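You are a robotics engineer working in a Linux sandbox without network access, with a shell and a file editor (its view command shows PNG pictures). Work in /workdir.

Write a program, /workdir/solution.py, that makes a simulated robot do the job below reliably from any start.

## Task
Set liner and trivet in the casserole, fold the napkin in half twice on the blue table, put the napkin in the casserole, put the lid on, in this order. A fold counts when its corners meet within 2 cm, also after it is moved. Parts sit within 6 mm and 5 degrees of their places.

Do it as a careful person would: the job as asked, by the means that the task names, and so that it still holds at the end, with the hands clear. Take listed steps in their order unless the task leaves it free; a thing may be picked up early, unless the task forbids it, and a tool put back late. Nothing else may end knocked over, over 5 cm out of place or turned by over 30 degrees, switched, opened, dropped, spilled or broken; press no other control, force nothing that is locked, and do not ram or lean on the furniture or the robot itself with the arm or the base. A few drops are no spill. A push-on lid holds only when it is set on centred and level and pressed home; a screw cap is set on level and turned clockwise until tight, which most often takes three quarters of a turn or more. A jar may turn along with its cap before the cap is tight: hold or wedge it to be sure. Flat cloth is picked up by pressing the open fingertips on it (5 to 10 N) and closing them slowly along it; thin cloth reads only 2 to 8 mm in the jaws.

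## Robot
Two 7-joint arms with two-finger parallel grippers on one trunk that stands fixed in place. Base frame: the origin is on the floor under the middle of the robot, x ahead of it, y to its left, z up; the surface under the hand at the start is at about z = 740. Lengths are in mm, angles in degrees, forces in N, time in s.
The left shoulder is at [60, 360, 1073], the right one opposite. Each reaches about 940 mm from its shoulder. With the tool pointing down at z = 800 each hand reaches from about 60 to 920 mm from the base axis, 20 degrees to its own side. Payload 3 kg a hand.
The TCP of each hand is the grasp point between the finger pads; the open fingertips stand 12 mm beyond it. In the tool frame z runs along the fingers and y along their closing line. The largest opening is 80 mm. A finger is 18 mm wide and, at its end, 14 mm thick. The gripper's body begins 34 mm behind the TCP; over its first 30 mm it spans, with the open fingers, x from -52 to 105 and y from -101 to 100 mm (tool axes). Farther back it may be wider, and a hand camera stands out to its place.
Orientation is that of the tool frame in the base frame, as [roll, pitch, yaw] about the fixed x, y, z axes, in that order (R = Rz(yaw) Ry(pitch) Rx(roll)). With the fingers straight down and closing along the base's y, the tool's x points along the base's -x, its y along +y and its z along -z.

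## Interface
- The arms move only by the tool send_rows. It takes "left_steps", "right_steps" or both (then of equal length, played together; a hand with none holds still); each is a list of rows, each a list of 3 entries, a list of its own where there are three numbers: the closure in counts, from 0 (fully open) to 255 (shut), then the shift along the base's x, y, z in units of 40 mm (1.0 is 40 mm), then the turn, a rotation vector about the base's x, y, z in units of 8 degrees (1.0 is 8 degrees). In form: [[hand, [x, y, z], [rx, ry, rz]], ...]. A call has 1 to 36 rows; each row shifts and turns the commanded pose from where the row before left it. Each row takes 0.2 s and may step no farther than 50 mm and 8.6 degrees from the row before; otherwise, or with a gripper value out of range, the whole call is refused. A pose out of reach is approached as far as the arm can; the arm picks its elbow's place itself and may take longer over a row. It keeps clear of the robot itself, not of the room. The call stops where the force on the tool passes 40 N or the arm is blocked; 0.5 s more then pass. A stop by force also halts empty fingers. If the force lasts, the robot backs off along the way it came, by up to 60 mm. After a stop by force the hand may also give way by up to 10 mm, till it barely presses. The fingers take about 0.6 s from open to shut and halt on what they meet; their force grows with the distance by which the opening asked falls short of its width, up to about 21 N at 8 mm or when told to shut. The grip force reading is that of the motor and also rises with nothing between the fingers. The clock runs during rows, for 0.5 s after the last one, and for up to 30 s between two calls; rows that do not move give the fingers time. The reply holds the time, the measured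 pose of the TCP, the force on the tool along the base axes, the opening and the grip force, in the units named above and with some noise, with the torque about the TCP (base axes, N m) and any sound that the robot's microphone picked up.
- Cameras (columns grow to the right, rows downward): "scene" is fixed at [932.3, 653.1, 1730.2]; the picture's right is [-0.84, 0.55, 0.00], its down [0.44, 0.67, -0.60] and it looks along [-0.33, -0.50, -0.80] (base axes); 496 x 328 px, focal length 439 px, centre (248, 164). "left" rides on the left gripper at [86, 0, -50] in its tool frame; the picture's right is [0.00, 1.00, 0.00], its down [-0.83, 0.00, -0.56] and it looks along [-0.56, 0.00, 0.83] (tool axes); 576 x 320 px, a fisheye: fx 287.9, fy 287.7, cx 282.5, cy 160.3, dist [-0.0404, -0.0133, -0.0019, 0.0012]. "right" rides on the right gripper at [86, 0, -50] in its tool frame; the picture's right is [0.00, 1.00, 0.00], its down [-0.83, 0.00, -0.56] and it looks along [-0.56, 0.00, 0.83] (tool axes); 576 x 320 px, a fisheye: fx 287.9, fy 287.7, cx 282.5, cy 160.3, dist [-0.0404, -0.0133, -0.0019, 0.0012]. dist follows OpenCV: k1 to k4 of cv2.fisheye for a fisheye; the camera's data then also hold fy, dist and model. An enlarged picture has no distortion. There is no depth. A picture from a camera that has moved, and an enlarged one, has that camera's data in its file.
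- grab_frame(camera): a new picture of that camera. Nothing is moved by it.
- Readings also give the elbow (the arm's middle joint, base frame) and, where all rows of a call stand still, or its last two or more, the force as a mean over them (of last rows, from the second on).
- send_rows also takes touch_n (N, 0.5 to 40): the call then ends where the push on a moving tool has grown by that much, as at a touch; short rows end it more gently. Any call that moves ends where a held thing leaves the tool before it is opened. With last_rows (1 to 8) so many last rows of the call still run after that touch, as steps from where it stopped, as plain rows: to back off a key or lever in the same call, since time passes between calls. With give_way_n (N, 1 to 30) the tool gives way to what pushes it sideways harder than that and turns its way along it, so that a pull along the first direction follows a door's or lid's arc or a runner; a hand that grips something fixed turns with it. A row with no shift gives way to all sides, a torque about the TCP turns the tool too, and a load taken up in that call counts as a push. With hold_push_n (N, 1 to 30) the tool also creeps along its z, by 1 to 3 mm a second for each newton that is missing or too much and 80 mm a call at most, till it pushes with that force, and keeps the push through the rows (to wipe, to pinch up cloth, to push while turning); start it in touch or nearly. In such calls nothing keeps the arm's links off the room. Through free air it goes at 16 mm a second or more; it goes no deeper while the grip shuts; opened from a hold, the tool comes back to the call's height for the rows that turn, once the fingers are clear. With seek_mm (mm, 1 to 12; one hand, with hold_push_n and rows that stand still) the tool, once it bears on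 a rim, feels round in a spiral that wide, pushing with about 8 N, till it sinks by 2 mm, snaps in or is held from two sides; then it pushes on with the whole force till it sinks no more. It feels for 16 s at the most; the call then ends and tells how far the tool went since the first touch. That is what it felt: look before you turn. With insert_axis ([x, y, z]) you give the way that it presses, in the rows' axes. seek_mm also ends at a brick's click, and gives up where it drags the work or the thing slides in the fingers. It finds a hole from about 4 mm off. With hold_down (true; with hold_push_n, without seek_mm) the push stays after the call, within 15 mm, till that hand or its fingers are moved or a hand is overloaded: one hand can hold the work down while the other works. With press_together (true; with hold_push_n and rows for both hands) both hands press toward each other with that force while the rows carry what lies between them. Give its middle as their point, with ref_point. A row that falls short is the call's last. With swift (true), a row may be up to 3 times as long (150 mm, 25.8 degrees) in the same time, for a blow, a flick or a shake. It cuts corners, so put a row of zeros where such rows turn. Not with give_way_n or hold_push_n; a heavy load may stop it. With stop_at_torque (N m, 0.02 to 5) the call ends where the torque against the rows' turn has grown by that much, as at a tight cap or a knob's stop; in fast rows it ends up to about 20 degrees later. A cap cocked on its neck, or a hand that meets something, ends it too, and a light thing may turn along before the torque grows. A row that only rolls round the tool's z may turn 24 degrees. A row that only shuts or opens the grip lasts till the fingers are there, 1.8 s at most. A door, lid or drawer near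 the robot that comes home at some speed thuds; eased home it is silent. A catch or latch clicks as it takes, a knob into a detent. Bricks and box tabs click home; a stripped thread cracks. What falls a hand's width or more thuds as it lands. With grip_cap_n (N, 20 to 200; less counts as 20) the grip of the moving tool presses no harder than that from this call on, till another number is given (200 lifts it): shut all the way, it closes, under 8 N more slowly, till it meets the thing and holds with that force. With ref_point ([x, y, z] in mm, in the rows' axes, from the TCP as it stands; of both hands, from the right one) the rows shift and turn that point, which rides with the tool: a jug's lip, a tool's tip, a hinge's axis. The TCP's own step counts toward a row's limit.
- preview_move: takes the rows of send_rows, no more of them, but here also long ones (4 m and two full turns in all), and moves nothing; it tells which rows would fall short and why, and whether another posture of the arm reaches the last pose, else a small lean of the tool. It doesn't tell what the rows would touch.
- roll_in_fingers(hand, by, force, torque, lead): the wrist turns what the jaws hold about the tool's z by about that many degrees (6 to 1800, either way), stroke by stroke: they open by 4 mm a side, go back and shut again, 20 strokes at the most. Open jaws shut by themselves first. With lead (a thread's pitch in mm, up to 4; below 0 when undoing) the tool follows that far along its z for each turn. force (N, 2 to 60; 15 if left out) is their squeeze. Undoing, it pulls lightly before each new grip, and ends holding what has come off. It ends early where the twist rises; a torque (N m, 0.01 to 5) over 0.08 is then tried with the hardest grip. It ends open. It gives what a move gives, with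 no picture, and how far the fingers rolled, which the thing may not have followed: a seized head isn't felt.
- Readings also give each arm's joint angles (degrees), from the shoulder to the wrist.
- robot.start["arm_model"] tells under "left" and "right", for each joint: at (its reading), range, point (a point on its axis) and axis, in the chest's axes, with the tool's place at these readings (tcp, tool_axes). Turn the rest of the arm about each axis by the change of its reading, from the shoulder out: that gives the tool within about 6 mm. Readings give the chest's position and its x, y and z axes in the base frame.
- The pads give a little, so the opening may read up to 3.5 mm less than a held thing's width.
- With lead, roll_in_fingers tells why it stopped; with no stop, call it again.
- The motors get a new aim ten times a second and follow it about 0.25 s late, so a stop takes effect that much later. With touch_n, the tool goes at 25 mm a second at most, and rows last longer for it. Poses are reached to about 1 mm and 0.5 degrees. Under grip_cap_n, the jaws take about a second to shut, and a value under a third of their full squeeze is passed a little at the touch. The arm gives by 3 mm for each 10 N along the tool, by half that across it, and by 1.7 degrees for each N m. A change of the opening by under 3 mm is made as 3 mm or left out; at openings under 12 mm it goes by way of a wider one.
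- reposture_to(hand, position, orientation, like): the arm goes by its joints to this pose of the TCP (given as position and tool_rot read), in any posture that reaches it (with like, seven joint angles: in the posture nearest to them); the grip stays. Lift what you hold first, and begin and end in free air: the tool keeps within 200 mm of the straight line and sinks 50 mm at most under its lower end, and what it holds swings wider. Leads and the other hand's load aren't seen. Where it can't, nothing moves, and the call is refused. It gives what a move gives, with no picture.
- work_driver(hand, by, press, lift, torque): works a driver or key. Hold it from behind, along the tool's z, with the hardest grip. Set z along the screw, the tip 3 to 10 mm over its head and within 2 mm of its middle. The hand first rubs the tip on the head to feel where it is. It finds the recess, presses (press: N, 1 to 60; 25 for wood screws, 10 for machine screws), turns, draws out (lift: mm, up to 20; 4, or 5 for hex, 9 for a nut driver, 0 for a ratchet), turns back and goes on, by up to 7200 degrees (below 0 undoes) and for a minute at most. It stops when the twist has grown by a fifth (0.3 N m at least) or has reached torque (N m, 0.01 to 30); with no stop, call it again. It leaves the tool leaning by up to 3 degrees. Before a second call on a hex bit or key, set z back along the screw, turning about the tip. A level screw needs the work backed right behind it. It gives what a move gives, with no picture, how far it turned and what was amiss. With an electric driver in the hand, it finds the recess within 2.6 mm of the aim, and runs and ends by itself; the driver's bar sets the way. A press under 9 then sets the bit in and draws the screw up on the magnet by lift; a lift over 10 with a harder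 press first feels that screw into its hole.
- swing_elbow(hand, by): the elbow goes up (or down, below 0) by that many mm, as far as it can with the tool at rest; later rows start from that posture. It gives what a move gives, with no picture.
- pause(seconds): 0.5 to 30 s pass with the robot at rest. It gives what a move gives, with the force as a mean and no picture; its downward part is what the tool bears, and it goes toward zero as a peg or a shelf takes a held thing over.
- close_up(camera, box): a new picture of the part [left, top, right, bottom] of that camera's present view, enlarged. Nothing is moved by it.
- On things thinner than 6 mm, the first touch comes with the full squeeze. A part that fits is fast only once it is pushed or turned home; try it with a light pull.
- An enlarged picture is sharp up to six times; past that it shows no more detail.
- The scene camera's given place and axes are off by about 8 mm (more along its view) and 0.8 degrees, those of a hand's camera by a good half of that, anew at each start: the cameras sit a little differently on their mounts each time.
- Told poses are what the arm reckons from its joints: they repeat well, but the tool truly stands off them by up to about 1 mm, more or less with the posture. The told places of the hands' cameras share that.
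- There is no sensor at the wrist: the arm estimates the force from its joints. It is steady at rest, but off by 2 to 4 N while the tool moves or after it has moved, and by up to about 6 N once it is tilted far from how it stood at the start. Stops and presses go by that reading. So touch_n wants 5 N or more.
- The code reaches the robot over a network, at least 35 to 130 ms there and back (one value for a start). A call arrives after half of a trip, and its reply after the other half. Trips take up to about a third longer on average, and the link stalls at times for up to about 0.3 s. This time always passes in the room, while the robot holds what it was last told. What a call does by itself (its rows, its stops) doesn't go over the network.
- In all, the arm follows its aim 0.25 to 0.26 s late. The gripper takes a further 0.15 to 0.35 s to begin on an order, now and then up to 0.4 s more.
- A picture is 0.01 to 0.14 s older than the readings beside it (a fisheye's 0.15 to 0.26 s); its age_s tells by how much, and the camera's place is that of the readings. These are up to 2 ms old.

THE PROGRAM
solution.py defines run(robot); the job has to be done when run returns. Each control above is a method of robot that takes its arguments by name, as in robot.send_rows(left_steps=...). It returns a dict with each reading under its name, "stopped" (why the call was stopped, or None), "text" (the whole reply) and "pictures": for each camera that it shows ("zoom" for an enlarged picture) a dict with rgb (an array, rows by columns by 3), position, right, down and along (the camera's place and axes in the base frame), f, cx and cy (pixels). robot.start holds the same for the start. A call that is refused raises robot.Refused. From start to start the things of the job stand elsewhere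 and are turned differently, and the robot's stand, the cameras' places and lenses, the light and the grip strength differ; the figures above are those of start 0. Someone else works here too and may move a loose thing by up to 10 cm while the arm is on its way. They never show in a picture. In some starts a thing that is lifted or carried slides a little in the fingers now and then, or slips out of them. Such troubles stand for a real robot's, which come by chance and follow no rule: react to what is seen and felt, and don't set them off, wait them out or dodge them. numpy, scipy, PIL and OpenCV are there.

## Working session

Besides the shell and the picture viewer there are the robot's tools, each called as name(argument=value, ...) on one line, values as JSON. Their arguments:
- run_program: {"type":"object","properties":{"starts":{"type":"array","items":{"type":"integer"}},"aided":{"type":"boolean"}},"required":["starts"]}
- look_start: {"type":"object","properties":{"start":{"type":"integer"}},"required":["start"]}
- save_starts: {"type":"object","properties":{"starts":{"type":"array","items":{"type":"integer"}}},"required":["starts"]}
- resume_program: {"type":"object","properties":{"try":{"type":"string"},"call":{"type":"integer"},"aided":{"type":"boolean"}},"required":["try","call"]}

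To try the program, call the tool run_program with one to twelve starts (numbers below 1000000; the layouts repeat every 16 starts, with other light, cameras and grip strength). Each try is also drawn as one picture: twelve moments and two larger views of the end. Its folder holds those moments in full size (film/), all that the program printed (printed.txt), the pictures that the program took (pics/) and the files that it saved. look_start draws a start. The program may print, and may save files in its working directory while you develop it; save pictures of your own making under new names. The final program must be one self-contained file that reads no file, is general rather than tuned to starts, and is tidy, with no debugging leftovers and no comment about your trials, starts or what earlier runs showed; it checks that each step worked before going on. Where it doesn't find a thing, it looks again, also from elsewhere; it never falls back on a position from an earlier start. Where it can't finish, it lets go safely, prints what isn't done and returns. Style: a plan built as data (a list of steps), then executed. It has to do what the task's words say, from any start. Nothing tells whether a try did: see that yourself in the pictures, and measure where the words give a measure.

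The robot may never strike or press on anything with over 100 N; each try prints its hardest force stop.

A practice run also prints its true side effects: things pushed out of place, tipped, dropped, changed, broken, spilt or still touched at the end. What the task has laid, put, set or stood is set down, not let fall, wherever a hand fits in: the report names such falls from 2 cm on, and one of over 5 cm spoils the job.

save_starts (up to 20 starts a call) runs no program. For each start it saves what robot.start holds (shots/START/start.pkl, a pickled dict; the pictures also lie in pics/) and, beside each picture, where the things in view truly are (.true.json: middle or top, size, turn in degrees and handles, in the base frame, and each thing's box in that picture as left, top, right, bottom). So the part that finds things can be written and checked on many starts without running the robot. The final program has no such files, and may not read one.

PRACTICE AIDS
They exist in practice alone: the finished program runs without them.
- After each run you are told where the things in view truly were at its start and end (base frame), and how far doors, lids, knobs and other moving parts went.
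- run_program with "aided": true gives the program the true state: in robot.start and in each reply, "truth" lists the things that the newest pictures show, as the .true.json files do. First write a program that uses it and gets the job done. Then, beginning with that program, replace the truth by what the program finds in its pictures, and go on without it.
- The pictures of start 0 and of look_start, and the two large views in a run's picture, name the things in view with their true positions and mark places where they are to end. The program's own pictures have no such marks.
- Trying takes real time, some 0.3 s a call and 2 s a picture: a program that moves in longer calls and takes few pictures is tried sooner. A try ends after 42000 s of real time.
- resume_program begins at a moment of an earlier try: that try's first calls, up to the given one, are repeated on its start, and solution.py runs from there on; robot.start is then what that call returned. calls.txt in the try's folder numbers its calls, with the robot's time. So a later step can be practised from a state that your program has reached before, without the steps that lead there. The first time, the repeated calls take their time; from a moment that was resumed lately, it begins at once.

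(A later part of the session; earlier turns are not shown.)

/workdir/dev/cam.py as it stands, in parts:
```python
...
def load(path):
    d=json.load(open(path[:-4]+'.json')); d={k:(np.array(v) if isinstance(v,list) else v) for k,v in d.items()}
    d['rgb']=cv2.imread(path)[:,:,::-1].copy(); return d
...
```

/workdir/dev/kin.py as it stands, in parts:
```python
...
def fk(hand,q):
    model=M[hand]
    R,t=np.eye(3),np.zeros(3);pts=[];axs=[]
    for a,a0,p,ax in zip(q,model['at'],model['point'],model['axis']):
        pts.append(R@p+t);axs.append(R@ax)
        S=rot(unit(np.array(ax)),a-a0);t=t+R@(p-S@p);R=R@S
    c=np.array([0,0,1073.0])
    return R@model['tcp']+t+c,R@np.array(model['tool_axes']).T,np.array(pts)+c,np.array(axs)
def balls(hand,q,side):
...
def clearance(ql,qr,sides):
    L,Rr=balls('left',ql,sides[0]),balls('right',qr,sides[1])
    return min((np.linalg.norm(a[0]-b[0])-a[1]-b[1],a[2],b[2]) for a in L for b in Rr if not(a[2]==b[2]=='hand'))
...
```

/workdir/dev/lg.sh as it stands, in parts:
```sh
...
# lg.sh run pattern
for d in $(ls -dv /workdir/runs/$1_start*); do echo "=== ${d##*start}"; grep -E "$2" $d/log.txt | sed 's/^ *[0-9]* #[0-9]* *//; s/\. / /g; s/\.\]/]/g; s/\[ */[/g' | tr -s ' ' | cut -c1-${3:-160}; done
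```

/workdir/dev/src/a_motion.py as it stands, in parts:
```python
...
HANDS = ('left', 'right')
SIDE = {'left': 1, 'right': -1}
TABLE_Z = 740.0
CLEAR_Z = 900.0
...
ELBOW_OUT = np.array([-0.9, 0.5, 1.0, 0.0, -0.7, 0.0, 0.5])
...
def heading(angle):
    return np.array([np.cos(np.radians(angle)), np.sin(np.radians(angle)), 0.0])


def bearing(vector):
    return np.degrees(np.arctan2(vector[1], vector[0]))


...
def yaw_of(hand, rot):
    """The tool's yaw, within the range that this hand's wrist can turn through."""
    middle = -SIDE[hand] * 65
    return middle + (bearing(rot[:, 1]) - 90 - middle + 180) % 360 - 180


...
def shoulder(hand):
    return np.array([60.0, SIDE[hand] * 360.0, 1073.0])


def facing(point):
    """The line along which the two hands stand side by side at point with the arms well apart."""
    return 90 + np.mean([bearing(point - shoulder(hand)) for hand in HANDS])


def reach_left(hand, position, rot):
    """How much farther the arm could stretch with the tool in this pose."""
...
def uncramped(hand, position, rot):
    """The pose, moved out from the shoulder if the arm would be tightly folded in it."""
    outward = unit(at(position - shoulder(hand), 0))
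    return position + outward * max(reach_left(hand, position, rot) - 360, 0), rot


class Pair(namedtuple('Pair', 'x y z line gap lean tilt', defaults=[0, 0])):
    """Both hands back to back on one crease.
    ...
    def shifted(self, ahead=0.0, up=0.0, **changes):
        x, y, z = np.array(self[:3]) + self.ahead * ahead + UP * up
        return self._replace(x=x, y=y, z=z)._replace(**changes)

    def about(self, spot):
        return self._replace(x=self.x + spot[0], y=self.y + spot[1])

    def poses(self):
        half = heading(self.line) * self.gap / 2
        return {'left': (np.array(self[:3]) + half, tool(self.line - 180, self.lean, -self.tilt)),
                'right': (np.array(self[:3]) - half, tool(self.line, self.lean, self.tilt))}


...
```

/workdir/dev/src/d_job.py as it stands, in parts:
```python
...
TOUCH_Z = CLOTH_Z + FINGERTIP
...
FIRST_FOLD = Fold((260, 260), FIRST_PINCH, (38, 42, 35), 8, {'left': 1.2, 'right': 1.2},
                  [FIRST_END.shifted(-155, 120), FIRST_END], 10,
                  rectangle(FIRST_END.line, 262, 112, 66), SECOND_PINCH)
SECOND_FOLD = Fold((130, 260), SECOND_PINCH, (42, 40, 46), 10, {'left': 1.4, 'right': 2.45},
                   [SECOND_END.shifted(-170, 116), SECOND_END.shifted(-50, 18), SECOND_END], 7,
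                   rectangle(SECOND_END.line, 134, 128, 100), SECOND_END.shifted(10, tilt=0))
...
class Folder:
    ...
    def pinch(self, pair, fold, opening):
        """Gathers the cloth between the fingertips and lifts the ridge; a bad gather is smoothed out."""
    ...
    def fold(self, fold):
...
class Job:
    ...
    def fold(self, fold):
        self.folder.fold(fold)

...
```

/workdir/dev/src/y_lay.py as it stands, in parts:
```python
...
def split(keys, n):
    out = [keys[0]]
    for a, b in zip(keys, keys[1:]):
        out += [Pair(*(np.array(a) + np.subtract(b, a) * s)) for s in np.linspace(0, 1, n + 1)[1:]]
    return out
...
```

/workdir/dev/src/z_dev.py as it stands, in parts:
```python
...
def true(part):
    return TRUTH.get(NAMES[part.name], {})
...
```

```bash
cd /workdir/dev; cat > kin2.py <<'E'
from kin import *
def ik(hand,position,rot_,out,q0=None):
    slew=-SIDE[hand]*bearing(position-shoulder(hand))
    if q0 is None: q0=np.array([slew,15,0,100,0,65,slew+SIDE[hand]*yaw_of(hand,rot_)])
    n=heading(bearing(position-207*rot_[:,2]-shoulder(hand))+90*SIDE[hand])
    def f(q):
        p,r,pts,_=fk(hand,q)
        return np.r_[p-position,200*Rotation.from_matrix(r@rot_.T).as_rotvec(),(pts[3]-shoulder(hand))@n-out,0.02*(q-q0)]
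    s=least_squares(f,q0)
    return s.x,np.linalg.norm(s.fun[:6])
def outness(hand,q):
    p,R,P,A=fk(hand,q)
    n=heading(bearing(p-207*R[:,2]-shoulder(hand))+90*SIDE[hand])
    return (P[3]-shoulder(hand))@n
if __name__=='__main__':
    print(outness('left',[-11,24,21,153,28,-9,-101]),outness('right',[20,59,37,90,-56,36,-17]),outness('left',[17,16,9,154,44,-2,-99]))
    for P in [(490,255),(480,170),(540,230)]:
      for line,tilt in ((100,22),(100,10),(115,22)):
        pair=Pair(*P,765,line,98,8,tilt);po=pair.poses()
        qr={o:ik('right',*po['right'],o) for o in (0,120,220)}
        print(P,line,tilt)
        for o in (-150,-80,0,60,120,180,240):
            ql,e=ik('left',*po['left'],o)
            print('   ',o,ql,'%.0f'%e,*['%4.0f %-4s %-4s|'%clearance(ql,q[0],(-1,-1)) for q in qr.values()])
E
python3 kin2.py
```

```text
24.350504912504164 120.23339171190561 -13.283764187244161
(490, 255) 100 22
    -150 [ 54.  48. -54. 151. -51. -45. -13.] 0   48 l7   l7  |   48 l7   l7  |   48 l7   l7  |
    -80 [ 38.  36. -37. 154. -37. -35. -34.] 0   48 l7   l7  |   48 l7   l7  |   48 l7   l7  |
    0 [  8.  29.  -2. 158.  -5. -30. -70.] 0   48 l7   l7  |   48 l7   l7  |   48 l7   l7  |
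    60 [ -18.   32.   28.  157.   24.  -31. -101.] 0   -1 hub  l7  |   -1 hub  l7  |   -1 hub  l7  |
    120 [ -34.   41.   48.  153.   43.  -38. -124.] 0  -47 hub  l7  |  -47 hub  l7  |  -47 hub  l7  |
    180 [ -54.   38.   46.  142. -130.   19.   27.] 0   48 l7   l7  |   48 l7   l7  |   48 l7   l7  |
    240 [ -68.   48.   56.  145. -126.   29.   14.] 0   48 l7   l7  |   48 l7   l7  |   48 l7   l7  |
(490, 255) 100 10
    -150 [  60.   32.  -40.  144.   96.   21. -149.] 0  -45 hub  l7  |  -45 hub  l7  |  -36 hub  l7  |
    -80 [  34.   25.  -15.  143.   92.    8. -151.] 0  -42 hub  l7  |  -42 hub  l7  |  -33 hub  l7  |
    0 [  -3.   26.   20.  145.   78.   -6. -144.] 0  -51 hub  l7  |  -51 hub  l7  |  -42 hub  l7  |
    60 [-13.  27.   5. 144. -78.  -6. -10.] 0   48 l7   l7  |   48 l7   l7  |   56 l7   l7  |
    120 [-37.  30.  27. 143. -90.   5.  -5.] 0   48 l7   l7  |   48 l7   l7  |   56 l7   l7  |
    180 [-55.  38.  45. 143. -95.  16.  -6.] 0   48 l7   l7  |   48 l7   l7  |   56 l7   l7  |
    240 [-69.  49.  57. 144. -99.  30.  -9.] 0   48 l7   l7  |   48 l7   l7  |   56 l7   l7  |
(490, 255) 115 22
    -150 [ 60.  45. -54. 155. -43. -38.  -2.] 0   48 l7   l7  |   48 l7   l7  |   49 l7   l7  |
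    -80 [ 43.  33. -33. 159. -18. -31. -32.] 0   48 l7   l7  |   48 l7   l7  |   49 l7   l7  |
    0 [  9.  29.   7. 159.  21. -31. -72.] 0   48 l7   l7  |   48 l7   l7  |   49 l7   l7  |
    60 [-14.  34.  32. 155.  40. -36. -96.] 0    9 hub  l7  |    9 hub  l7  |    9 hub  l7  |
    120 [ -29.   43.   47.  152.   51.  -44. -112.] 0  -26 hub  l7  |  -26 hub  l7  |  -25 hub  l7  |
    180 [ -54.   35.   48.  146. -126.   26.   42.] 0   48 l7   l7  |   48 l7   l7  |   49 l7   l7  |
    240 [ -67.   47.   59.  148. -125.   37.   31.] 0   48 l7   l7  |   48 l7   l7  |   49 l7   l7  |
(480, 170) 100 22
    -150 [ 69.  47. -55. 150. -49. -39.  -1.] 0   48 l7   l7  |   48 l7   l7  |   48 l7   l7  |
    -80 [ 52.  34. -36. 155. -27. -30. -29.] 0   48 l7   l7  |   48 l7   l7  |   48 l7   l7  |
    0 [ 19.  29.   5. 156.  15. -28. -74.] 0   48 l7   l7  |   48 l7   l7  |   48 l7   l7  |
    60 [  -4.   34.   32.  152.   40.  -33. -101.] 0   -3 hub  l7  |   -3 hub  l7  |   -3 hub  l7  |
    120 [ -19.   43.   48.  149.   52.  -42. -120.] 0  -40 hub  l7  |  -40 hub  l7  |  -40 hub  l7  |
    180 [ -41.   37.   47.  142. -125.   24.   35.] 0   48 l7   l7  |   48 l7   l7  |   48 l7   l7  |
    240 [ -55.   48.   58.  145. -123.   35.   24.] 0   48 l7   l7  |   48 l7   l7  |   48 l7   l7  |
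(480, 170) 100 10
    -150 [  71.   33.  -39.  142.   96.   18. -136.] 0  -56 hub  l7  |  -56 hub  l7  |  -56 hub  l7  |
    -80 [  45.   27.  -14.  141.   91.    5. -138.] 0  -56 hub  l7  |  -56 hub  l7  |  -56 hub  l7  |
    0 [  11.   26.   19.  146.   66.   -8. -121.] 0  -42 hub  l7  |  -41 hub  l7  |  -41 hub  l7  |
    60 [ -0.  27.   5. 142. -85.  -3.   8.] 0   48 l7   l7  |   48 l7   l7  |   48 l7   l7  |
    120 [-24.  30.  28. 141. -92.   7.  10.] 0   48 l7   l7  |   48 l7   l7  |   48 l7   l7  |
    180 [-42.  38.  45. 142. -96.  19.   8.] 0   48 l7   l7  |   48 l7   l7  |   48 l7   l7  |
    240 [ -56.   50.   58.  143. -101.   32.    5.] 0   48 l7   l7  |   48 l7   l7  |   48 l7   l7  |
(480, 170) 115 22
    -150 [ 75.  45. -56. 153. -45. -31.  13.] 0   48 l7   l7  |   48 l7   l7  |   48 l7   l7  |
    -80 [ 56.  32. -30. 157.  -3. -24. -31.] 0   48 l7   l7  |   48 l7   l7  |   48 l7   l7  |
    0 [ 21.  30.  13. 153.  43. -29. -78.] 0   30 hub  l6  |   47 hub  l7  |   46 hub  l7  |
    60 [  1.  36.  33. 150.  56. -38. -97.] 0    0 hub  l6  |    7 hub  l7  |    7 hub  l7  |
    120 [ -21.   27.   32.  143. -120.   21.   57.] 0   48 l7   l7  |   48 l7   l7  |   48 l7   l7  |
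    180 [ -40.   35.   49.  145. -119.   31.   48.] 0   48 l7   l7  |   48 l7   l7  |   48 l7   l7  |
    240 [ -53.   47.   60.  147. -120.   43.   40.] 0   48 l7   l7  |   48 l7   l7  |   48 l7   l7  |
(540, 230) 100 22
    -150 [ 55.  52. -55. 139. -60. -42.   2.] 0   48 l7   l7  |   48 l7   l7  |   50 l7   l7  |
    -80 [ 40.  39. -39. 144. -49. -30. -19.] 0   48 l7   l7  |   48 l7   l7  |   50 l7   l7  |
    0 [ 10.  30.  -1. 149.  -2. -23. -70.] 0   48 l7   l7  |   48 l7   l7  |   50 l7   l7  |
    60 [ -15.   35.   32.  146.   40.  -27. -113.] 0  -28 hub  l7  |  -28 hub  l7  |  -26 hub  l7  |
    120 [ -30.   45.   49.  141.   57.  -36. -138.] 0  -56 hub  l7  |  -56 hub  l7  |  -54 hub  l7  |
    180 [ -41.   59.   61.  138.   61.  -48. -153.] 0  -39 hub  l7  |  -39 hub  l7  |  -37 hub  l7  |
    240 [ -61.   52.   56.  137. -119.   31.    9.] 0   48 l7   l7  |   48 l7   l7  |   50 l7   l7  |
(540, 230) 100 10
    -150 [  58.   36.  -39.  136.   88.   22. -138.] 0  -56 hub  l7  |  -56 hub  l7  |  -41 hub  l7  |
    -80 [  34.   29.  -15.  137.   76.    9. -134.] 0  -56 hub  l7  |  -56 hub  l7  |  -42 hub  l7  |
    0 [   4.   27.   11.  143.   37.   -3. -104.] 0   -9 hub  l7  |   -9 hub  l7  |   -4 hub  l7  |
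    60 [-12.  29.  11. 142. -46.  -2. -37.] 0   48 l7   l7  |   48 l7   l7  |   61 l7   l7  |
    120 [-32.  34.  28. 137. -74.   8. -16.] 0   48 l7   l7  |   48 l7   l7  |   61 l7   l7  |
    180 [-49.  42.  45. 136. -86.  19. -12.] 0   48 l7   l7  |   48 l7   l7  |   61 l7   l7  |
    240 [-62.  54.  57. 136. -94.  33. -12.] 0   48 l7   l7  |   48 l7   l7  |   61 l7   l7  |
(540, 230) 115 22
    -150 [ 61.  49. -56. 143. -57. -34.  15.] 0   48 l7   l7  |   48 l7   l7  |   54 l7   l7  |
    -80 [ 45.  35. -36. 149. -28. -24. -20.] 0   48 l7   l7  |   48 l7   l7  |   54 l7   l7  |
    0 [ 10.  31.  10. 148.  35. -25. -83.] 0   15 hub  l6  |   35 hub  l7  |   36 hub  l7  |
    60 [ -11.   37.   33.  143.   55.  -33. -109.] 0  -20 hub  l7  |  -20 hub  l7  |  -19 hub  l7  |
    120 [ -28.   31.   29.  136. -119.   16.   45.] 0   48 l7   l7  |   48 l7   l7  |   54 l7   l7  |
    180 [ -46.   39.   46.  138. -117.   27.   35.] 0   48 l7   l7  |   48 l7   l7  |   54 l7   l7  |
    240 [ -60.   50.   58.  140. -118.   39.   27.] 0   48 l7   l7  |   48 l7   l7  |   54 l7   l7  |
```

```bash
cd /workdir/dev; grep -E "posture|cloth|==|STOP|release" /workdir/runs/037_start124/log.txt | sed -n '/fold the napkin in half$/,$p' | cut -c1-200 | head -40; for s in $(seq 100 111); do echo -n "$s: "; grep -E " cloth " /workdir/runs/035_start$s/log.txt | sed 's/.*cloth//; s/box.*//' | uniq | tr -s ' ' | tr '\n' '|' | cut -c1-400; echo; done
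```

```text
  197 #130 == fold the napkin in half
  200 #131    posture right [ 340. -400. 1080.] [ -8. -51.  -0. 160.  -0.  71.  -8.] [-134. -334. 1335.] dt 3.7
  203 #132    posture left [ 496.  188. 1058.] [ 37.  -5.  -7. 126. -24.  75. -50.] [ 110.  334. 1395.] dt 2.7
  204 #134  cloth [496. 242.] line 90.6 256x252 box [-129.  130. -129.  129.] own [[130,129],[-129,126],[-128,-126],[130,-129]] S 364 top 7.0
  206 #135    posture left [495. 340. 900.] [ 24.  -1. -22. 150.  -1.  32. -86.] [ 136.  359. 1391.] dt 1.9
  217 #140    posture left [ 495.  223. 1058.] [ 38.  -8. -10. 129. -26.  74. -52.] [  98.  350. 1397.] dt 1.7
  218 #142  cloth [495. 275.] line 90.4 256x253 box [-129.  131. -130.  129.] own [[130,129],[-129,126],[-128,-125],[131,-130]] S 364 top 4.0
  223 #144    posture left [499. 408. 900.] [  6.  -0. -12. 148.   0.  32. -96.] [ 140.  369. 1390.] dt 2.1
  228 #146    posture right [496. 148. 900.] [  8.  45.  50.  97. -40.  58. -18.] [ 309. -261. 1259.] dt 3.5
  256 #157  release [1.8 1.8]
  267 #162    posture right [ 340. -400. 1080.] [ -8. -52.  -0. 160.  -0.  71.  -8.] [-134. -335. 1334.] dt 3.3
  273 #164    posture left [ 543.  227. 1058.] [ 36.   8. -17. 109.  -9.  88. -24.] [ 172.  308. 1375.] dt 4.0
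  274 #166  cloth [509. 259.] line 135.1 125x258 box [ -64.   63. -130.  128.] own [[-60,-129],[-57,131],[-64,128],[-64,-130]] S 261 top 13.0
  274 #166 == fold the napkin in half again
  276 #167    posture left [ 547.  221. 1058.] [ 36.   9. -17. 107.  -9.  88. -24.] [ 177.  304. 1373.] dt 1.2
  277 #169  cloth [509. 259.] line 135.4 124x258 box [ -65.   62. -130.  128.] own [[-60,-129],[-56,131],[-63,128],[-65,-130]] S 261 top 13.0
  281 #171    posture left [522. 350. 900.] [ 11.   1. -10. 148.  14.  25. -56.] [ 149.  357. 1387.] dt 2.3
  287 #173    posture right [599. 170. 900.] [ 28.  51.  22.  70. -11.  62. -88.] [ 305. -194. 1211.] dt 3.6
  323 #197  release [2.2 2.6]
  335 #202    posture right [ 340. -400. 1080.] [ -7. -52.  -1. 160.  -0.  71.  -8.] [-135. -335. 1334.] dt 3.1
  341 #204    posture left [ 519.  207. 1058.] [ -0.  -1.  27. 120. -22.  78. -46.] [ 129.  323. 1390.] dt 4.1
  342 #206  cloth [521. 260.] line 101.2 128x129 box [-64.  64. -64.  64.] own [[-62,-65],[-57,-60],[-64,-54],[-64,-64]] S 11 top 18.0
  342 #206 == relay
  344 #207    posture left [530. 207. 958.] [ 22.   8.   3. 125. -24.  66. -41.] [ 175.  308. 1374.] dt 1.6
  345 #209  cloth [520. 260.] line 101.2 130x131 box [-64.  65. -64.  64.] own [[-62,-65],[-57,-61],[-64,-54],[-64,-64]] S 11 top 18.0
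  349 #211    posture left [504. 382. 900.] [  3.  -0.  -7. 148.  15.  31. -96.] [ 142.  366. 1389.] dt 2.2
  355 #213    posture right [502. 124. 900.] [ -2.  45.  56. 105. -40.  49. -31.] [ 319. -303. 1264.] dt 3.5
  359 #215    STOP stopped in row 6 (left hand): the arm was blocked (arm near the other arm) [466, 308, 810] [488, 196, 810] [-12, 13, 24, 158, 34, -3, -103] [16, 54, 41, 97, -55, 37, -17]
  380 #222  release [2.2 3.6]
  385 #225 == relay
  391 #227    posture right [ 340. -400. 1080.] [ -8. -51.   0. 160.   0.  71.  -8.] [-133. -331. 1335.] dt 3.4
  397 #229    posture left [530. 207. 958.] [ 23.   8.   2. 125. -24.  66. -41.] [ 175.  308. 1374.] dt 2.9
  398 #231  cloth [519. 259.] line 99.9 129x129 box [-64.  65. -65.  63.] own [[-63,-65],[-60,-62],[-64,-60],[-64,-65]] S 6 top 14.0
  402 #233    posture left [503. 382. 900.] [  4.   0.  -8. 148.  16.  32. -97.] [ 142.  366. 1389.] dt 2.1
  407 #235    posture right [499. 124. 900.] [ -2.  44.  55. 105. -39.  48. -30.] [ 316. -301. 1267.] dt 3.4
  416 #238    STOP stopped in row 9 (left hand): the arm was blocked (forearm on the other arm) [486, 304, 769] [503, 206, 769] [-11, 24, 21, 153, 28, -9, -101] [20, 59, 37, 90, -56, 36, -17]
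  417 #239    STOP stopped in row 2 (left hand): the arm was blocked (forearm on the other arm) [486, 304, 769] [503, 206, 770] [-11, 24, 21, 153, 28, -9, -101] [20, 59, 37, 90, -56, 35, -17]
  419 #241    STOP stopped in row 7 (left hand): the arm was blocked (forearm on the other arm) [481, 302, 770] [498, 205, 769] [-11, 24, 22, 154, 28, -9, -101] [20, 59, 37, 91, -55, 35, -17]
  421 #242  release [2.2 2.3]
  432 #247    posture right [ 340. -400. 1080.] [ -8. -51.   0. 160.   0.  71.  -8.] [-133. -332. 1335.] dt 3.5
100:  [519. 86.] line 93.8 256x253 | [522. 88.] line 93.7 256x253 | [523. 88.] line 93.8 256x254 | [519. 141.] line 93.7 257x254 | [520. 140.] line 139.7 125x256 | [520. 140.] line 139.7 124x256 | [532. 137.] line 99.8 125x128 | [532. 137.] line 99.3 128x130 | [ 484. -191.] line 73.4 120x129 |

101:  [520. 88.] line 93.4 252x250 | [521. 87.] line 93.8 255x252 | [521. 88.] line 93.7 256x252 | [517. 88.] line 135.2 125x256 | [517. 89.] line 135.1 124x255 | [523. 89.] line 101.9 126x127 | [524. 89.] line 101.8 127x129 | [ 501. -242.] line 69.3 124x124 |

102:  [524. 135.] line 93.7 256x254 | [522. 138.] line 93.5 256x253 | [521. 138.] line 93.7 256x253 | [521. 165.] line 93.5 257x254 | [523. 159.] line 135.3 125x257 | [523. 159.] line 135.3 124x256 | [537. 159.] line 100.1 127x129 | [537. 159.] line 100.0 130x130 | [ 580. -167.] line 77.0 126x126 |

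103:  [628. 236.] line 93.9 255x251 | [622. 237.] line 93.7 256x252 | [622. 237.] line 93.8 256x252 | [621. 264.] line 93.8 256x253 | [584. 224.] line 135.2 124x256 | [584. 224.] line 134.9 125x258 | [577. 233.] line 101.3 123x126 | [577. 233.] line 101.9 124x128 | [619. -55.] line 94.9 119x120 |

104:  [482. 34.] line 92.2 258x255 | [483. 34.] line 92.3 256x252 | [484. 34.] line 92.4 256x253 | [482. 87.] line 92.4 256x253 | [502. 83.] line 135.4 125x257 | [502. 83.] line 135.2 125x257 | [510. 86.] line 101.0 128x128 | [510. 86.] line 100.9 130x129 | [ 489. -243.] line 69.0 126x124 |

105:  [567. 130.] line 93.4 258x256 | [572. 138.] line 93.4 257x253 | [572. 137.] line 93.4 257x253 | [571. 165.] line 93.4 257x254 | [574. 160.] line 135.1 124x257 | [574. 159.] line 135.1 125x256 | [586. 159.] line 99.6 128x127 | [586. 159.] line 99.7 130x130 | [ 548. -174.] line 77.5 126x124 |

106:  [559. 81.] line 90.5 260x257 | [560. 80.] line 90.6 256x252 | [560. 80.] line 90.7 255x253 | [560. 107.] line 90.6 256x254 | [563. 99.] line 134.8 124x257 | [564. 99.] line 134.8 125x257 | [578. 97.] line 98.8 127x129 | [577. 98.] line 98.5 129x130 | none| [ 602. -261.] line 73.5 142x87 | [ 603. -257.] line 73.1 134x82 | [ 607. -257.] line 72.3 134x83 | [ 611. -255.] line 71.3 134x84 | [ 614. -25

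107:  [491. 113.] line 95.6 254x250 | [489. 113.] line 95.5 256x254 | [488. 113.] line 95.4 257x254 | [486. 151.] line 95.5 256x253 | [508. 144.] line 135.0 125x257 | [508. 143.] line 134.9 125x257 | [522. 146.] line 99.6 127x129 | [522. 146.] line 99.9 129x130 | [ 533. -176.] line 73.8 127x126 |

108:  [491. 238.] line 91.2 260x256 | [495. 243.] line 90.6 255x253 | [495. 243.] line 90.7 255x253 | [495. 271.] line 91.0 256x252 | [498. 265.] line 135.7 124x257 | [498. 264.] line 135.8 124x257 | [494. 260.] line 136.0 124x253 | [493. 254.] line 137.6 125x249 | [495. 258.] line 133.5 125x248 | [492. 254.] line 132.3 126x248 | [489. 253.] line 132.4 123x251 | [493. 249.] line 92.5 125x125 | [493. 24

109:  [482. 181.] line 95.6 258x256 | [483. 177.] line 95.8 257x254 | [483. 177.] line 95.8 256x254 | [480. 206.] line 95.9 258x254 | [478. 236.] line 95.8 257x254 | [503. 228.] line 135.8 125x258 | [503. 228.] line 135.7 125x257 | [500. 225.] line 137.2 126x255 | [511. 222.] line 98.4 127x129 | [511. 223.] line 98.0 128x131 | [511. 223.] line 98.4 128x131 | [ 541. -109.] line 81.7 126x126 |

110:  [543. 233.] line 94.3 257x253 | [546. 232.] line 94.4 256x253 | [547. 233.] line 94.1 256x253 | [542. 291.] line 94.0 257x252 | [533. 259.] line 135.1 125x257 | [533. 258.] line 135.3 125x257 | [525. 273.] line 100.9 128x128 | [525. 272.] line 101.0 130x130 | [525. 273.] line 101.1 130x130 | [525. 272.] line 100.9 130x130 | [526. 272.] line 101.0 130x130 | [525. 272.] line 101.0 130x130 | [525. 2

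111:  [518. 188.] line 93.7 257x255 | [523. 188.] line 93.7 257x253 | [522. 188.] line 93.7 256x254 | [521. 216.] line 93.7 257x254 | [523. 208.] line 134.8 125x257 | [524. 208.] line 135.0 125x257 | [537. 209.] line 98.7 127x128 | [537. 209.] line 98.7 130x130 | [ 498. -130.] line 81.7 124x125 |
```

```bash
cd /workdir/dev; cat > kin3.py <<'E'
from kin2 import *
RANGE=np.array(M['left']['range'])
def jac(hand,q):
    p,R,P,A=fk(hand,q)
    return p,R,np.vstack([np.cross(A,p-P).T,200*A.T])*np.pi/180
def track(hand,q,pos,rot_,it=4):
    for _ in range(it):
        p,R,J=jac(hand,q)
        e=np.r_[pos-p,200*Rotation.from_matrix(rot_@R.T).as_rotvec()]
        q=q+J.T@np.linalg.solve(J@J.T+0.01*np.eye(6),e)
    return q
def nearest(hand,pos,rot_,swivel):
    slew=-SIDE[hand]*bearing(pos-shoulder(hand))
    like=np.array([slew,15,0,100,0,65,slew+SIDE[hand]*yaw_of(hand,rot_)])+swivel*ELBOW_OUT
    def f(q):
        p,r,_,_=fk(hand,q)
        return np.r_[pos-p,200*Rotation.from_matrix(r@rot_.T).as_rotvec(),0.05*(q-like)]
    return least_squares(f,like).x
def play(keys,sw):
    pair=keys[0]
    wide=pair._replace(gap=260,z=CLEAR_Z,tilt=0);closer=pair._replace(gap=max(pair.gap,150),z=TABLE_Z+95)
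    q={h:nearest(h,*uncramped(h,*wide.poses()[h]),s) for h,s in zip(HANDS,sw)}
    keys=[wide,closer]+keys;worst=(999,);lim=(999,);low=999
    for k,(a,b) in enumerate(zip(keys,keys[1:])):
        ch=np.subtract(b,a);n=int(max(1,np.abs(ch[:3]).max()/25,abs(ch[3])/6,abs(ch[6])/4))+1
        for s in np.linspace(0,1,n+1)[1:]:
            po=Pair(*(np.array(a)+ch*s)).poses()
            q={h:track(h,q[h],*po[h]) for h in HANDS}
            c=clearance(q['left'],q['right'],(-1,-1))
            worst=min(worst,(c[0],k,c[1],c[2]))
            for h in HANDS:
                m=np.minimum(q[h]-RANGE[:,0],RANGE[:,1]-q[h]);lim=min(lim,(m.min(),k,h[0]+str(m.argmin()+1)))
                low=min(low,min(b[0][2]-b[1] for b in balls(h,q[h],-1) if b[2] in('hub','fore','elbow')))
    return '%3.0f k%d %-4s%-4s'%worst+' lim %3.0f k%d %s'%lim+' low %.0f'%low
def fold_keys(fold,c,line,spot):
    pair=fold.pinch.about(c)._replace(line=line);way=[k.about(spot) for k in fold.way]
    held=pair.shifted(up=24,gap=way[0].gap)
    return [pair,held,held._replace(z=TOUCH_Z+126),*way,way[-1].shifted(15,40),way[-1].shifted(15)._replace(z=900,tilt=0,gap=way[0].gap+100)]
def stow_keys(c,line,place):
    pair=Pair(*c,760,line,98,8,10).shifted(50);hi=954
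    hang=pair.shifted(-70,tilt=0,z=hi);mid=Pair(*place,769,facing(np.array([*place,0])),98,8);end=mid.shifted(48,24,tilt=15)
    return [pair,pair.shifted(-10,20),hang._replace(z=885),hang,mid.shifted(-68,z=hi),mid.shifted(-68,124),end.shifted(-25,10),end,end.shifted(15,40),end.shifted(15)._replace(z=900,tilt=0,gap=198)]
C=[((519,141),(520,140),(532,137),(484,-191)),((521,88),(517,88),(523,89),(501,-242)),((621,264),(584,224),(577,233),(619,-55)),((482,87),(502,83),(510,86),(489,-243)),((560,107),(563,99),(578,97),(602,-245)),((495,271),(498,265),(520,260),(560,-60)),((478,236),(503,228),(511,222),(541,-109)),((542,291),(533,259),(525,273),(520,-45))]
if __name__=='__main__':
  for a,b,c,d in C:
    print(a,b,c,d)
    for sw in [(0,50),(40,50),(55,50),(55,25),(70,50)]:
        print('  ',sw,play(fold_keys(FIRST_FOLD,a,93,np.add(b,0)),sw),'|',play(fold_keys(SECOND_FOLD,b,135,np.add(c,0)),sw),'|',play(stow_keys(c,100,d),sw))
E
time python3 kin3.py
```

```text
(519, 141) (520, 140) (532, 137) (484, -191)
   (0, 50) -25 k6 hub l7   lim  30 k0 l4 low 913 |  48 k4 l7  l7   lim   9 k6 l6 low 863 |  48 k7 l7  l7   lim   5 k10 r4 low 899
   (40, 50)  21 k4 hub l7   lim  30 k0 l4 low 913 |  48 k5 l7  l7   lim  15 k0 l4 low 896 |  48 k7 l7  l7   lim   5 k10 r4 low 890
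   (55, 50)  46 k4 hub l7   lim  33 k0 l4 low 913 |  48 k6 l7  l7   lim  19 k0 l4 low 883 |  48 k7 l7  l7   lim   5 k10 r4 low 888
   (55, 25)  46 k4 hub l7   lim  33 k0 l4 low 913 |  48 k4 l7  l7   lim  19 k0 l4 low 883 |  48 k8 l7  l7   lim   5 k10 r4 low 888
   (70, 50)  51 k4 hub l7   lim  35 k0 l4 low 913 |  48 k6 l7  l7   lim  21 k0 l4 low 878 |  48 k7 l7  l7   lim   5 k10 r4 low 888
(521, 88) (517, 88) (523, 89) (501, -242)
   (0, 50) -13 k6 hub l7   lim  33 k0 l4 low 913 |  48 k6 l7  l7   lim  12 k6 l6 low 860 |  48 k7 l7  l7   lim   5 k10 r4 low 895
   (40, 50)  31 k4 hub l7   lim  33 k0 l4 low 913 |  48 k5 l7  l7   lim  17 k0 l4 low 896 |  48 k7 l7  l7   lim   5 k10 r4 low 887
   (55, 50)  51 k4 hub l7   lim  36 k0 l4 low 913 |  48 k6 l7  l7   lim  22 k0 l4 low 885 |  48 k7 l7  l7   lim   5 k10 r4 low 889
   (55, 25)  51 k4 hub l7   lim  36 k0 l4 low 913 |  48 k4 l7  l7   lim  22 k0 l4 low 885 |  48 k7 l7  l7   lim   5 k10 r4 low 889
   (70, 50)  57 k4 hub l7   lim  37 k4 l2 low 913 |  48 k6 l7  l7   lim  24 k0 l4 low 881 |  48 k7 l7  l7   lim   5 k10 r4 low 889
(621, 264) (584, 224) (577, 233) (619, -55)
   (0, 50) -40 k6 hub l7   lim  21 k1 r2 low 913 |  44 k4 hub l7   lim   9 k6 l6 low 875 |   1 k1 hub l7   lim  23 k0 l4 low 902
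   (40, 50)   7 k6 hub l7   lim  21 k1 r2 low 913 |  48 k5 l7  l7   lim   4 k6 l6 low 860 |  47 k4 hub l7   lim  22 k0 l4 low 896
   (55, 50)  19 k4 hub l7   lim  21 k1 r2 low 913 |  48 k3 l7  l7   lim  19 k1 r2 low 872 |  48 k9 l7  l7   lim  28 k0 l4 low 887
   (55, 25)  19 k4 hub l7   lim  26 k1 r2 low 913 |  48 k3 l7  l7   lim  24 k1 r2 low 872 |  48 k9 l7  l7   lim  28 k0 l4 low 887
   (70, 50)  26 k4 hub l7   lim  21 k1 r2 low 913 |  48 k3 l7  l7   lim  19 k1 r2 low 868 |  48 k9 l7  l7   lim  29 k0 l4 low 887
(482, 87) (502, 83) (510, 86) (489, -243)
   (0, 50) -12 k6 hub l7   lim  26 k0 l4 low 913 |  48 k6 l7  l7   lim  11 k6 l6 low 860 |  48 k3 l7  l7   lim   3 k10 r4 low 895
   (40, 50)  29 k4 hub l7   lim  26 k0 l4 low 913 |  48 k5 l7  l7   lim  16 k0 l4 low 896 |  48 k3 l7  l7   lim   3 k10 r4 low 887
   (55, 50)  57 k4 hub l7   lim  30 k0 l4 low 913 |  48 k6 l7  l7   lim  20 k0 l4 low 887 |  48 k4 l7  l7   lim   3 k10 r4 low 890
   (55, 25)  57 k4 hub l7   lim  30 k0 l4 low 913 |  48 k4 l7  l7   lim  20 k0 l4 low 887 |  48 k8 l7  l7   lim   3 k10 r4 low 890
   (70, 50)  61 k4 hub l7   lim  31 k0 l4 low 913 |  48 k6 l7  l7   lim  22 k0 l4 low 882 |  48 k2 l7  l7   lim   3 k10 r4 low 889
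(560, 107) (563, 99) (578, 97) (602, -245)
   (0, 50) -18 k6 hub l7   lim  39 k0 l4 low 913 |  48 k6 l7  l7   lim  16 k6 l6 low 861 |  48 k8 l7  l7   lim -49 k9 l4 low 777
   (40, 50)  25 k4 hub l7   lim  40 k0 l4 low 913 |  48 k5 l7  l7   lim  24 k0 l4 low 893 |  48 k7 l7  l7   lim -70 k6 l4 low 780
   (55, 50)  38 k4 hub l7   lim  41 k4 l2 low 913 |  48 k6 l7  l7   lim  29 k0 l4 low 879 |  48 k8 l7  l7   lim -49 k9 l4 low 777
   (55, 25)  38 k4 hub l7   lim  41 k4 l2 low 913 |  48 k7 l7  l7   lim  29 k0 l4 low 879 |  48 k9 l7  l7   lim -49 k9 l4 low 777
   (70, 50)  45 k4 hub l7   lim  34 k4 l2 low 913 |  48 k6 l7  l7   lim  30 k0 l4 low 876 |  48 k8 l7  l7   lim  -8 k6 l4 low 888
(495, 271) (498, 265) (520, 260) (560, -60)
   (0, 50) -46 k6 hub l7   lim  23 k0 l4 low 913 |   4 k5 hub l7   lim   0 k6 l6 low 882 | -55 k2 hub l7   lim  13 k0 l4 low 904
   (40, 50) -10 k6 hub l7   lim  23 k0 l4 low 913 |  48 k5 l7  l7   lim -11 k8 l6 low 896 |  20 k1 hub l7   lim  12 k0 l4 low 904
   (55, 50)  30 k6 hub l7   lim  27 k3 l4 low 913 |  48 k4 l7  l7   lim  11 k8 l4 low 878 |  48 k8 l7  l7   lim  18 k0 l4 low 887
   (55, 25)  30 k6 hub l7   lim  27 k3 l4 low 913 |  48 k4 l7  l7   lim  11 k8 l4 low 878 |  48 k9 l7  l7   lim  18 k0 l4 low 887
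   (70, 50)  35 k6 hub l7   lim  29 k3 l4 low 913 |  48 k6 l7  l7   lim  13 k0 l4 low 870 |  48 k8 l7  l7   lim  19 k0 l4 low 887
(478, 236) (503, 228) (511, 222) (541, -109)
   (0, 50) -41 k6 hub l7   lim  20 k0 l4 low 913 |  22 k8 hub l7   lim   1 k6 l6 low 876 | -56 k2 hub l7   lim  12 k0 l4 low 905
   (40, 50)   1 k6 hub l7   lim  20 k0 l4 low 913 |  48 k5 l7  l7   lim -13 k8 l6 low 896 |  38 k3 hub l7   lim  11 k0 l4 low 902
   (55, 50)  37 k4 hub l7   lim  24 k0 l4 low 913 |  48 k4 l7  l7   lim  11 k8 l4 low 882 |  48 k8 l7  l7   lim  16 k0 l4 low 888
   (55, 25)  37 k4 hub l7   lim  24 k0 l4 low 913 |  48 k4 l7  l7   lim  11 k8 l4 low 882 |  48 k9 l7  l7   lim  16 k0 l4 low 888
   (70, 50)  42 k4 hub l7   lim  25 k0 l4 low 913 |  48 k6 l7  l7   lim  14 k0 l4 low 874 |  48 k8 l7  l7   lim  18 k0 l4 low 887
(542, 291) (533, 259) (525, 273) (520, -45)
   (0, 50) -44 k6 hub l7   lim  29 k1 r2 low 913 |  11 k5 hub l7   lim   1 k6 l6 low 882 | -56 k2 hub l7   lim  14 k0 l4 low 904
   (40, 50)  -4 k6 hub l7   lim  29 k1 r2 low 913 |  48 k5 l7  l7   lim  -3 k6 l6 low 861 |  17 k1 hub l7   lim  13 k0 l4 low 904
   (55, 50)  24 k6 hub l7   lim  29 k1 r2 low 913 |  48 k3 l7  l7   lim  13 k8 l4 low 874 |  48 k8 l7  l7   lim  19 k0 l4 low 887
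   (55, 25)  24 k6 hub l7   lim  35 k3 l4 low 913 |  48 k3 l7  l7   lim  13 k8 l4 low 874 |  48 k9 l7  l7   lim  19 k0 l4 low 887
   (70, 50)  31 k6 hub l7   lim  29 k1 r2 low 913 |  48 k6 l7  l7   lim  17 k8 l4 low 868 |  48 k8 l7  l7   lim  20 k0 l4 low 887
real	0m22.531s
user	0m22.501s
sys	0m0.080s
```

```bash
cd /workdir/dev; cat > kin4.py <<'E'
from kin3 import *
import json
for d in sorted(glob.glob('/workdir/shots/*'),key=lambda d:int(d.split('/')[-1])):
    f=glob.glob(d+'/pics/*scene.true.json')[0];t=json.load(open(f))
    t=t if isinstance(t,list) else t.get('things',t)
    P={x['name']:x['centre'][:2] for x in t if 'centre' in x}
    c=P['casserole'];keys=stow_keys((540,150),100,c)
    print(d.split('/')[-1],*[(k[:5],np.round(v).astype(int).tolist()) for k,v in P.items()],'reach',[int(reach_left('left',*k.poses()['left'])) for k in keys[4:]],play(keys,(65,30)))
E
python3 kin4.py; sed -n '/put the napkin/,$p' /workdir/runs/035_start106/log.txt | head -30 | cut -c1-200
```

```text
0 ('casse', [498, -149]) ('steel', [669, -461]) ('steel', [554, 423]) ('napki', [500, 133]) ('casse', [856, 51]) reach [111, 116, 225, 242, 262, 254]  48 k7 l7  l7   lim  10 k10 r4 low 888
1 ('casse', [540, -216]) ('steel', [477, -517]) ('steel', [647, 396]) ('napki', [520, 88]) ('casse', [857, 0]) reach [27, 32, 146, 165, 184, 171]  48 k7 l7  l7   lim  13 k10 r4 low 888
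2 ('casse', [496, -159]) ('steel', [523, -466]) ('steel', [578, 430]) ('napki', [520, 138]) ('casse', [844, 65]) reach [105, 110, 219, 236, 255, 248]  48 k7 l7  l7   lim   9 k10 r4 low 888
3 ('casse', [482, -195]) ('steel', [469, -516]) ('steel', [603, 375]) ('napki', [520, 88]) ('casse', [850, -39]) reach [85, 90, 200, 217, 236, 228]  48 k8 l7  l7   lim   4 k10 r4 low 888
4 ('casse', [492, -195]) ('steel', [550, -504]) ('steel', [501, 406]) ('napki', [520, 88]) ('casse', [867, 42]) reach [78, 83, 193, 211, 230, 221]  48 k7 l7  l7   lim   6 k10 r4 low 888
5 ('casse', [504, -244]) ('steel', [544, -521]) ('steel', [439, 422]) ('napki', [520, 88]) ('casse', [821, 22]) reach [29, 33, 147, 166, 184, 172]  48 k7 l7  l7   lim   5 k10 r4 low 888
6 ('casse', [582, -172]) ('steel', [608, -474]) ('steel', [627, 426]) ('napki', [520, 138]) ('casse', [879, 20]) reach [30, 35, 150, 170, 189, 174]  48 k9 l7  l7   lim  23 k10 r4 low 888
7 ('casse', [624, -67]) ('steel', [652, -337]) ('steel', [688, 542]) ('napki', [620, 238]) ('casse', [902, 143]) reach [67, 72, 187, 207, 226, 211]  48 k9 l7  l7   lim  24 k0 l4 low 888
8 ('casse', [494, -245]) ('steel', [493, -565]) ('steel', [643, 386]) ('napki', [482, 34]) ('casse', [822, 41]) reach [34, 39, 152, 171, 190, 178]  48 k8 l7  l7   lim   3 k10 r4 low 888
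9 ('casse', [550, -176]) ('steel', [523, -487]) ('steel', [671, 473]) ('napki', [570, 138]) ('casse', [912, -101]) reach [51, 56, 170, 189, 208, 195]  48 k9 l7  l7   lim  17 k10 r4 low 888
10 ('casse', [542, -234]) ('steel', [536, -524]) ('steel', [589, 376]) ('napki', [559, 81]) ('casse', [897, -172]) reach [11, 15, 131, 150, 169, 155]  48 k7 l7  l7   lim  12 k10 r4 low 888
11 ('casse', [508, -188]) ('steel', [588, -511]) ('steel', [541, 359]) ('napki', [487, 113]) ('casse', [828, -72]) reach [73, 77, 189, 207, 226, 216]  48 k7 l7  l7   lim   9 k10 r4 low 888
12 ('casse', [582, -53]) ('steel', [595, -346]) ('steel', [665, 528]) ('napki', [494, 243]) ('casse', [894, 166]) reach [111, 117, 229, 248, 268, 256]  48 k9 l7  l7   lim  24 k0 l4 low 888
13 ('casse', [542, -111]) ('steel', [550, -445]) ('steel', [540, 488]) ('napki', [482, 177]) ('casse', [855, 178]) reach [106, 111, 222, 240, 259, 249]  48 k9 l7  l7   lim  20 k10 r4 low 888
14 ('casse', [563, -42]) ('steel', [593, -367]) ('steel', [511, 587]) ('napki', [545, 233]) ('casse', [882, 107]) reach [135, 140, 251, 269, 289, 279]  48 k9 l7  l7   lim  24 k0 l4 low 888
15 ('casse', [499, -134]) ('steel', [487, -423]) ('steel', [630, 499]) ('napki', [520, 188]) ('casse', [850, 70]) reach [122, 127, 235, 253, 272, 265]  48 k7 l7  l7   lim  11 k10 r4 low 888
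  339 #193 == put the napkin in the casserole
  343 #194    posture left [ 320.  480. 1080.] [-24. -51.  -0. 160.  -0.  70. -25.] [-115.  281. 1337.] dt 3.2
  345 #195    posture right [ 568. -190. 1048.] [ 33.  12. -10. 104. -14.  86. -33.] [ 191. -291. 1364.] dt 2.8
  346 #197  rim liner  [-0.6 -1.6] su 1.02
  350 #198    posture right [ 340. -400. 1080.] [ -8. -52.  -0. 160.  -0.  71.  -8.] [-134. -333. 1334.] dt 3.0
  353 #199    posture left [587.  44. 958.] [ 47.  30. -13.  93. -13.  78. -40.] [ 229.  206. 1306.] dt 3.1
  354 #201  cloth [577.  98.] line 98.5 129x130 box [-64.  65. -65.  64.] own [[-61,-66],[-58,-58],[-64,-54],[-64,-65]] S 13 top 21.0
  358 #203    posture left [515. 220. 900.] [ 26.   4. -10. 144.  16.  30. -79.] [ 158.  327. 1383.] dt 2.3
  363 #205    posture right [553. -37. 900.] [ 56.  21. -24. 120.  25.  40. -84.] [ 192. -227. 1341.] dt 2.9
  376 #210  scoop [2.4 4.2]
  389 #212    SHORT left  row 26 (row 26: the arm would meet the other arm; short by 10.0 mm and 1.0 degrees)
  390 #213    SHORT left  row 1 (row 1: the arm would meet the other arm; short by 5.0 mm and 1.0 degrees)
  391 #214    SHORT left  row 1 (row 1: the arm would meet the other arm; short by 5.0 mm and 1.0 degrees)
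  392 #215    SHORT left  row 1 (row 1: the arm would meet the other arm; short by 5.0 mm and 1.0 degrees)
  392 #216    SHORT left  row 1 (row 1: the arm would meet the other arm; short by 5.0 mm and 0.0 degrees)
  393 #217    SHORT left  row 1 (row 1: the arm would meet the other arm; short by 5.0 mm and 0.0 degrees)
  394 #218    SHORT left  row 1 (row 1: the arm would meet the other arm; short by 5.0 mm and 0.0 degrees)
  395 #219    SHORT left  row 1 (row 1: the arm would meet the other arm; short by 5.0 mm and 0.0 degrees)
  396 #220    SHORT left  row 1 (row 1: the arm would meet the other arm; short by 5.0 mm and 1.0 degrees)
  396 #221    SHORT left  row 1 (row 1: the arm would meet the other arm; short by 4.0 mm and 0.0 degrees)
  409 #224 !! trouble
  416 #226    posture left [ 320.  480. 1080.] [-24. -51.  -0. 160.  -0.  70. -24.] [-115.  281. 1337.] dt 4.5
  421 #229    posture right [ 568. -190. 1048.] [ 34.  12. -11. 104. -14.  86. -33.] [ 190. -290. 1364.] dt 2.0
  422 #231  rim liner  [-0.9 -1.4] su 1.02
  425 #232    posture right [ 340. -400. 1080.] [ -8. -51.  -0. 160.  -0.  71.  -8.] [-134. -334. 1335.] dt 3.0
  428 #233    posture left [586.  44. 958.] [ 47.  30. -12.  92. -13.  78. -40.] [ 230.  206. 1305.] dt 3.0
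  430 #235  cloth none
  432 #236    posture left [ 624.  330. 1106.] [  1.  20.   2.  83.   1. 103.   3.] [ 247.  354. 1341.] dt 2.5
  436 #239    posture right [ 624. -330. 1106.] [ -1.  20.   4.  83.   0. 103.   4.] [ 247. -357. 1341.] dt 3.1
  437 #241 survey napkin [11.6 11.7]
```

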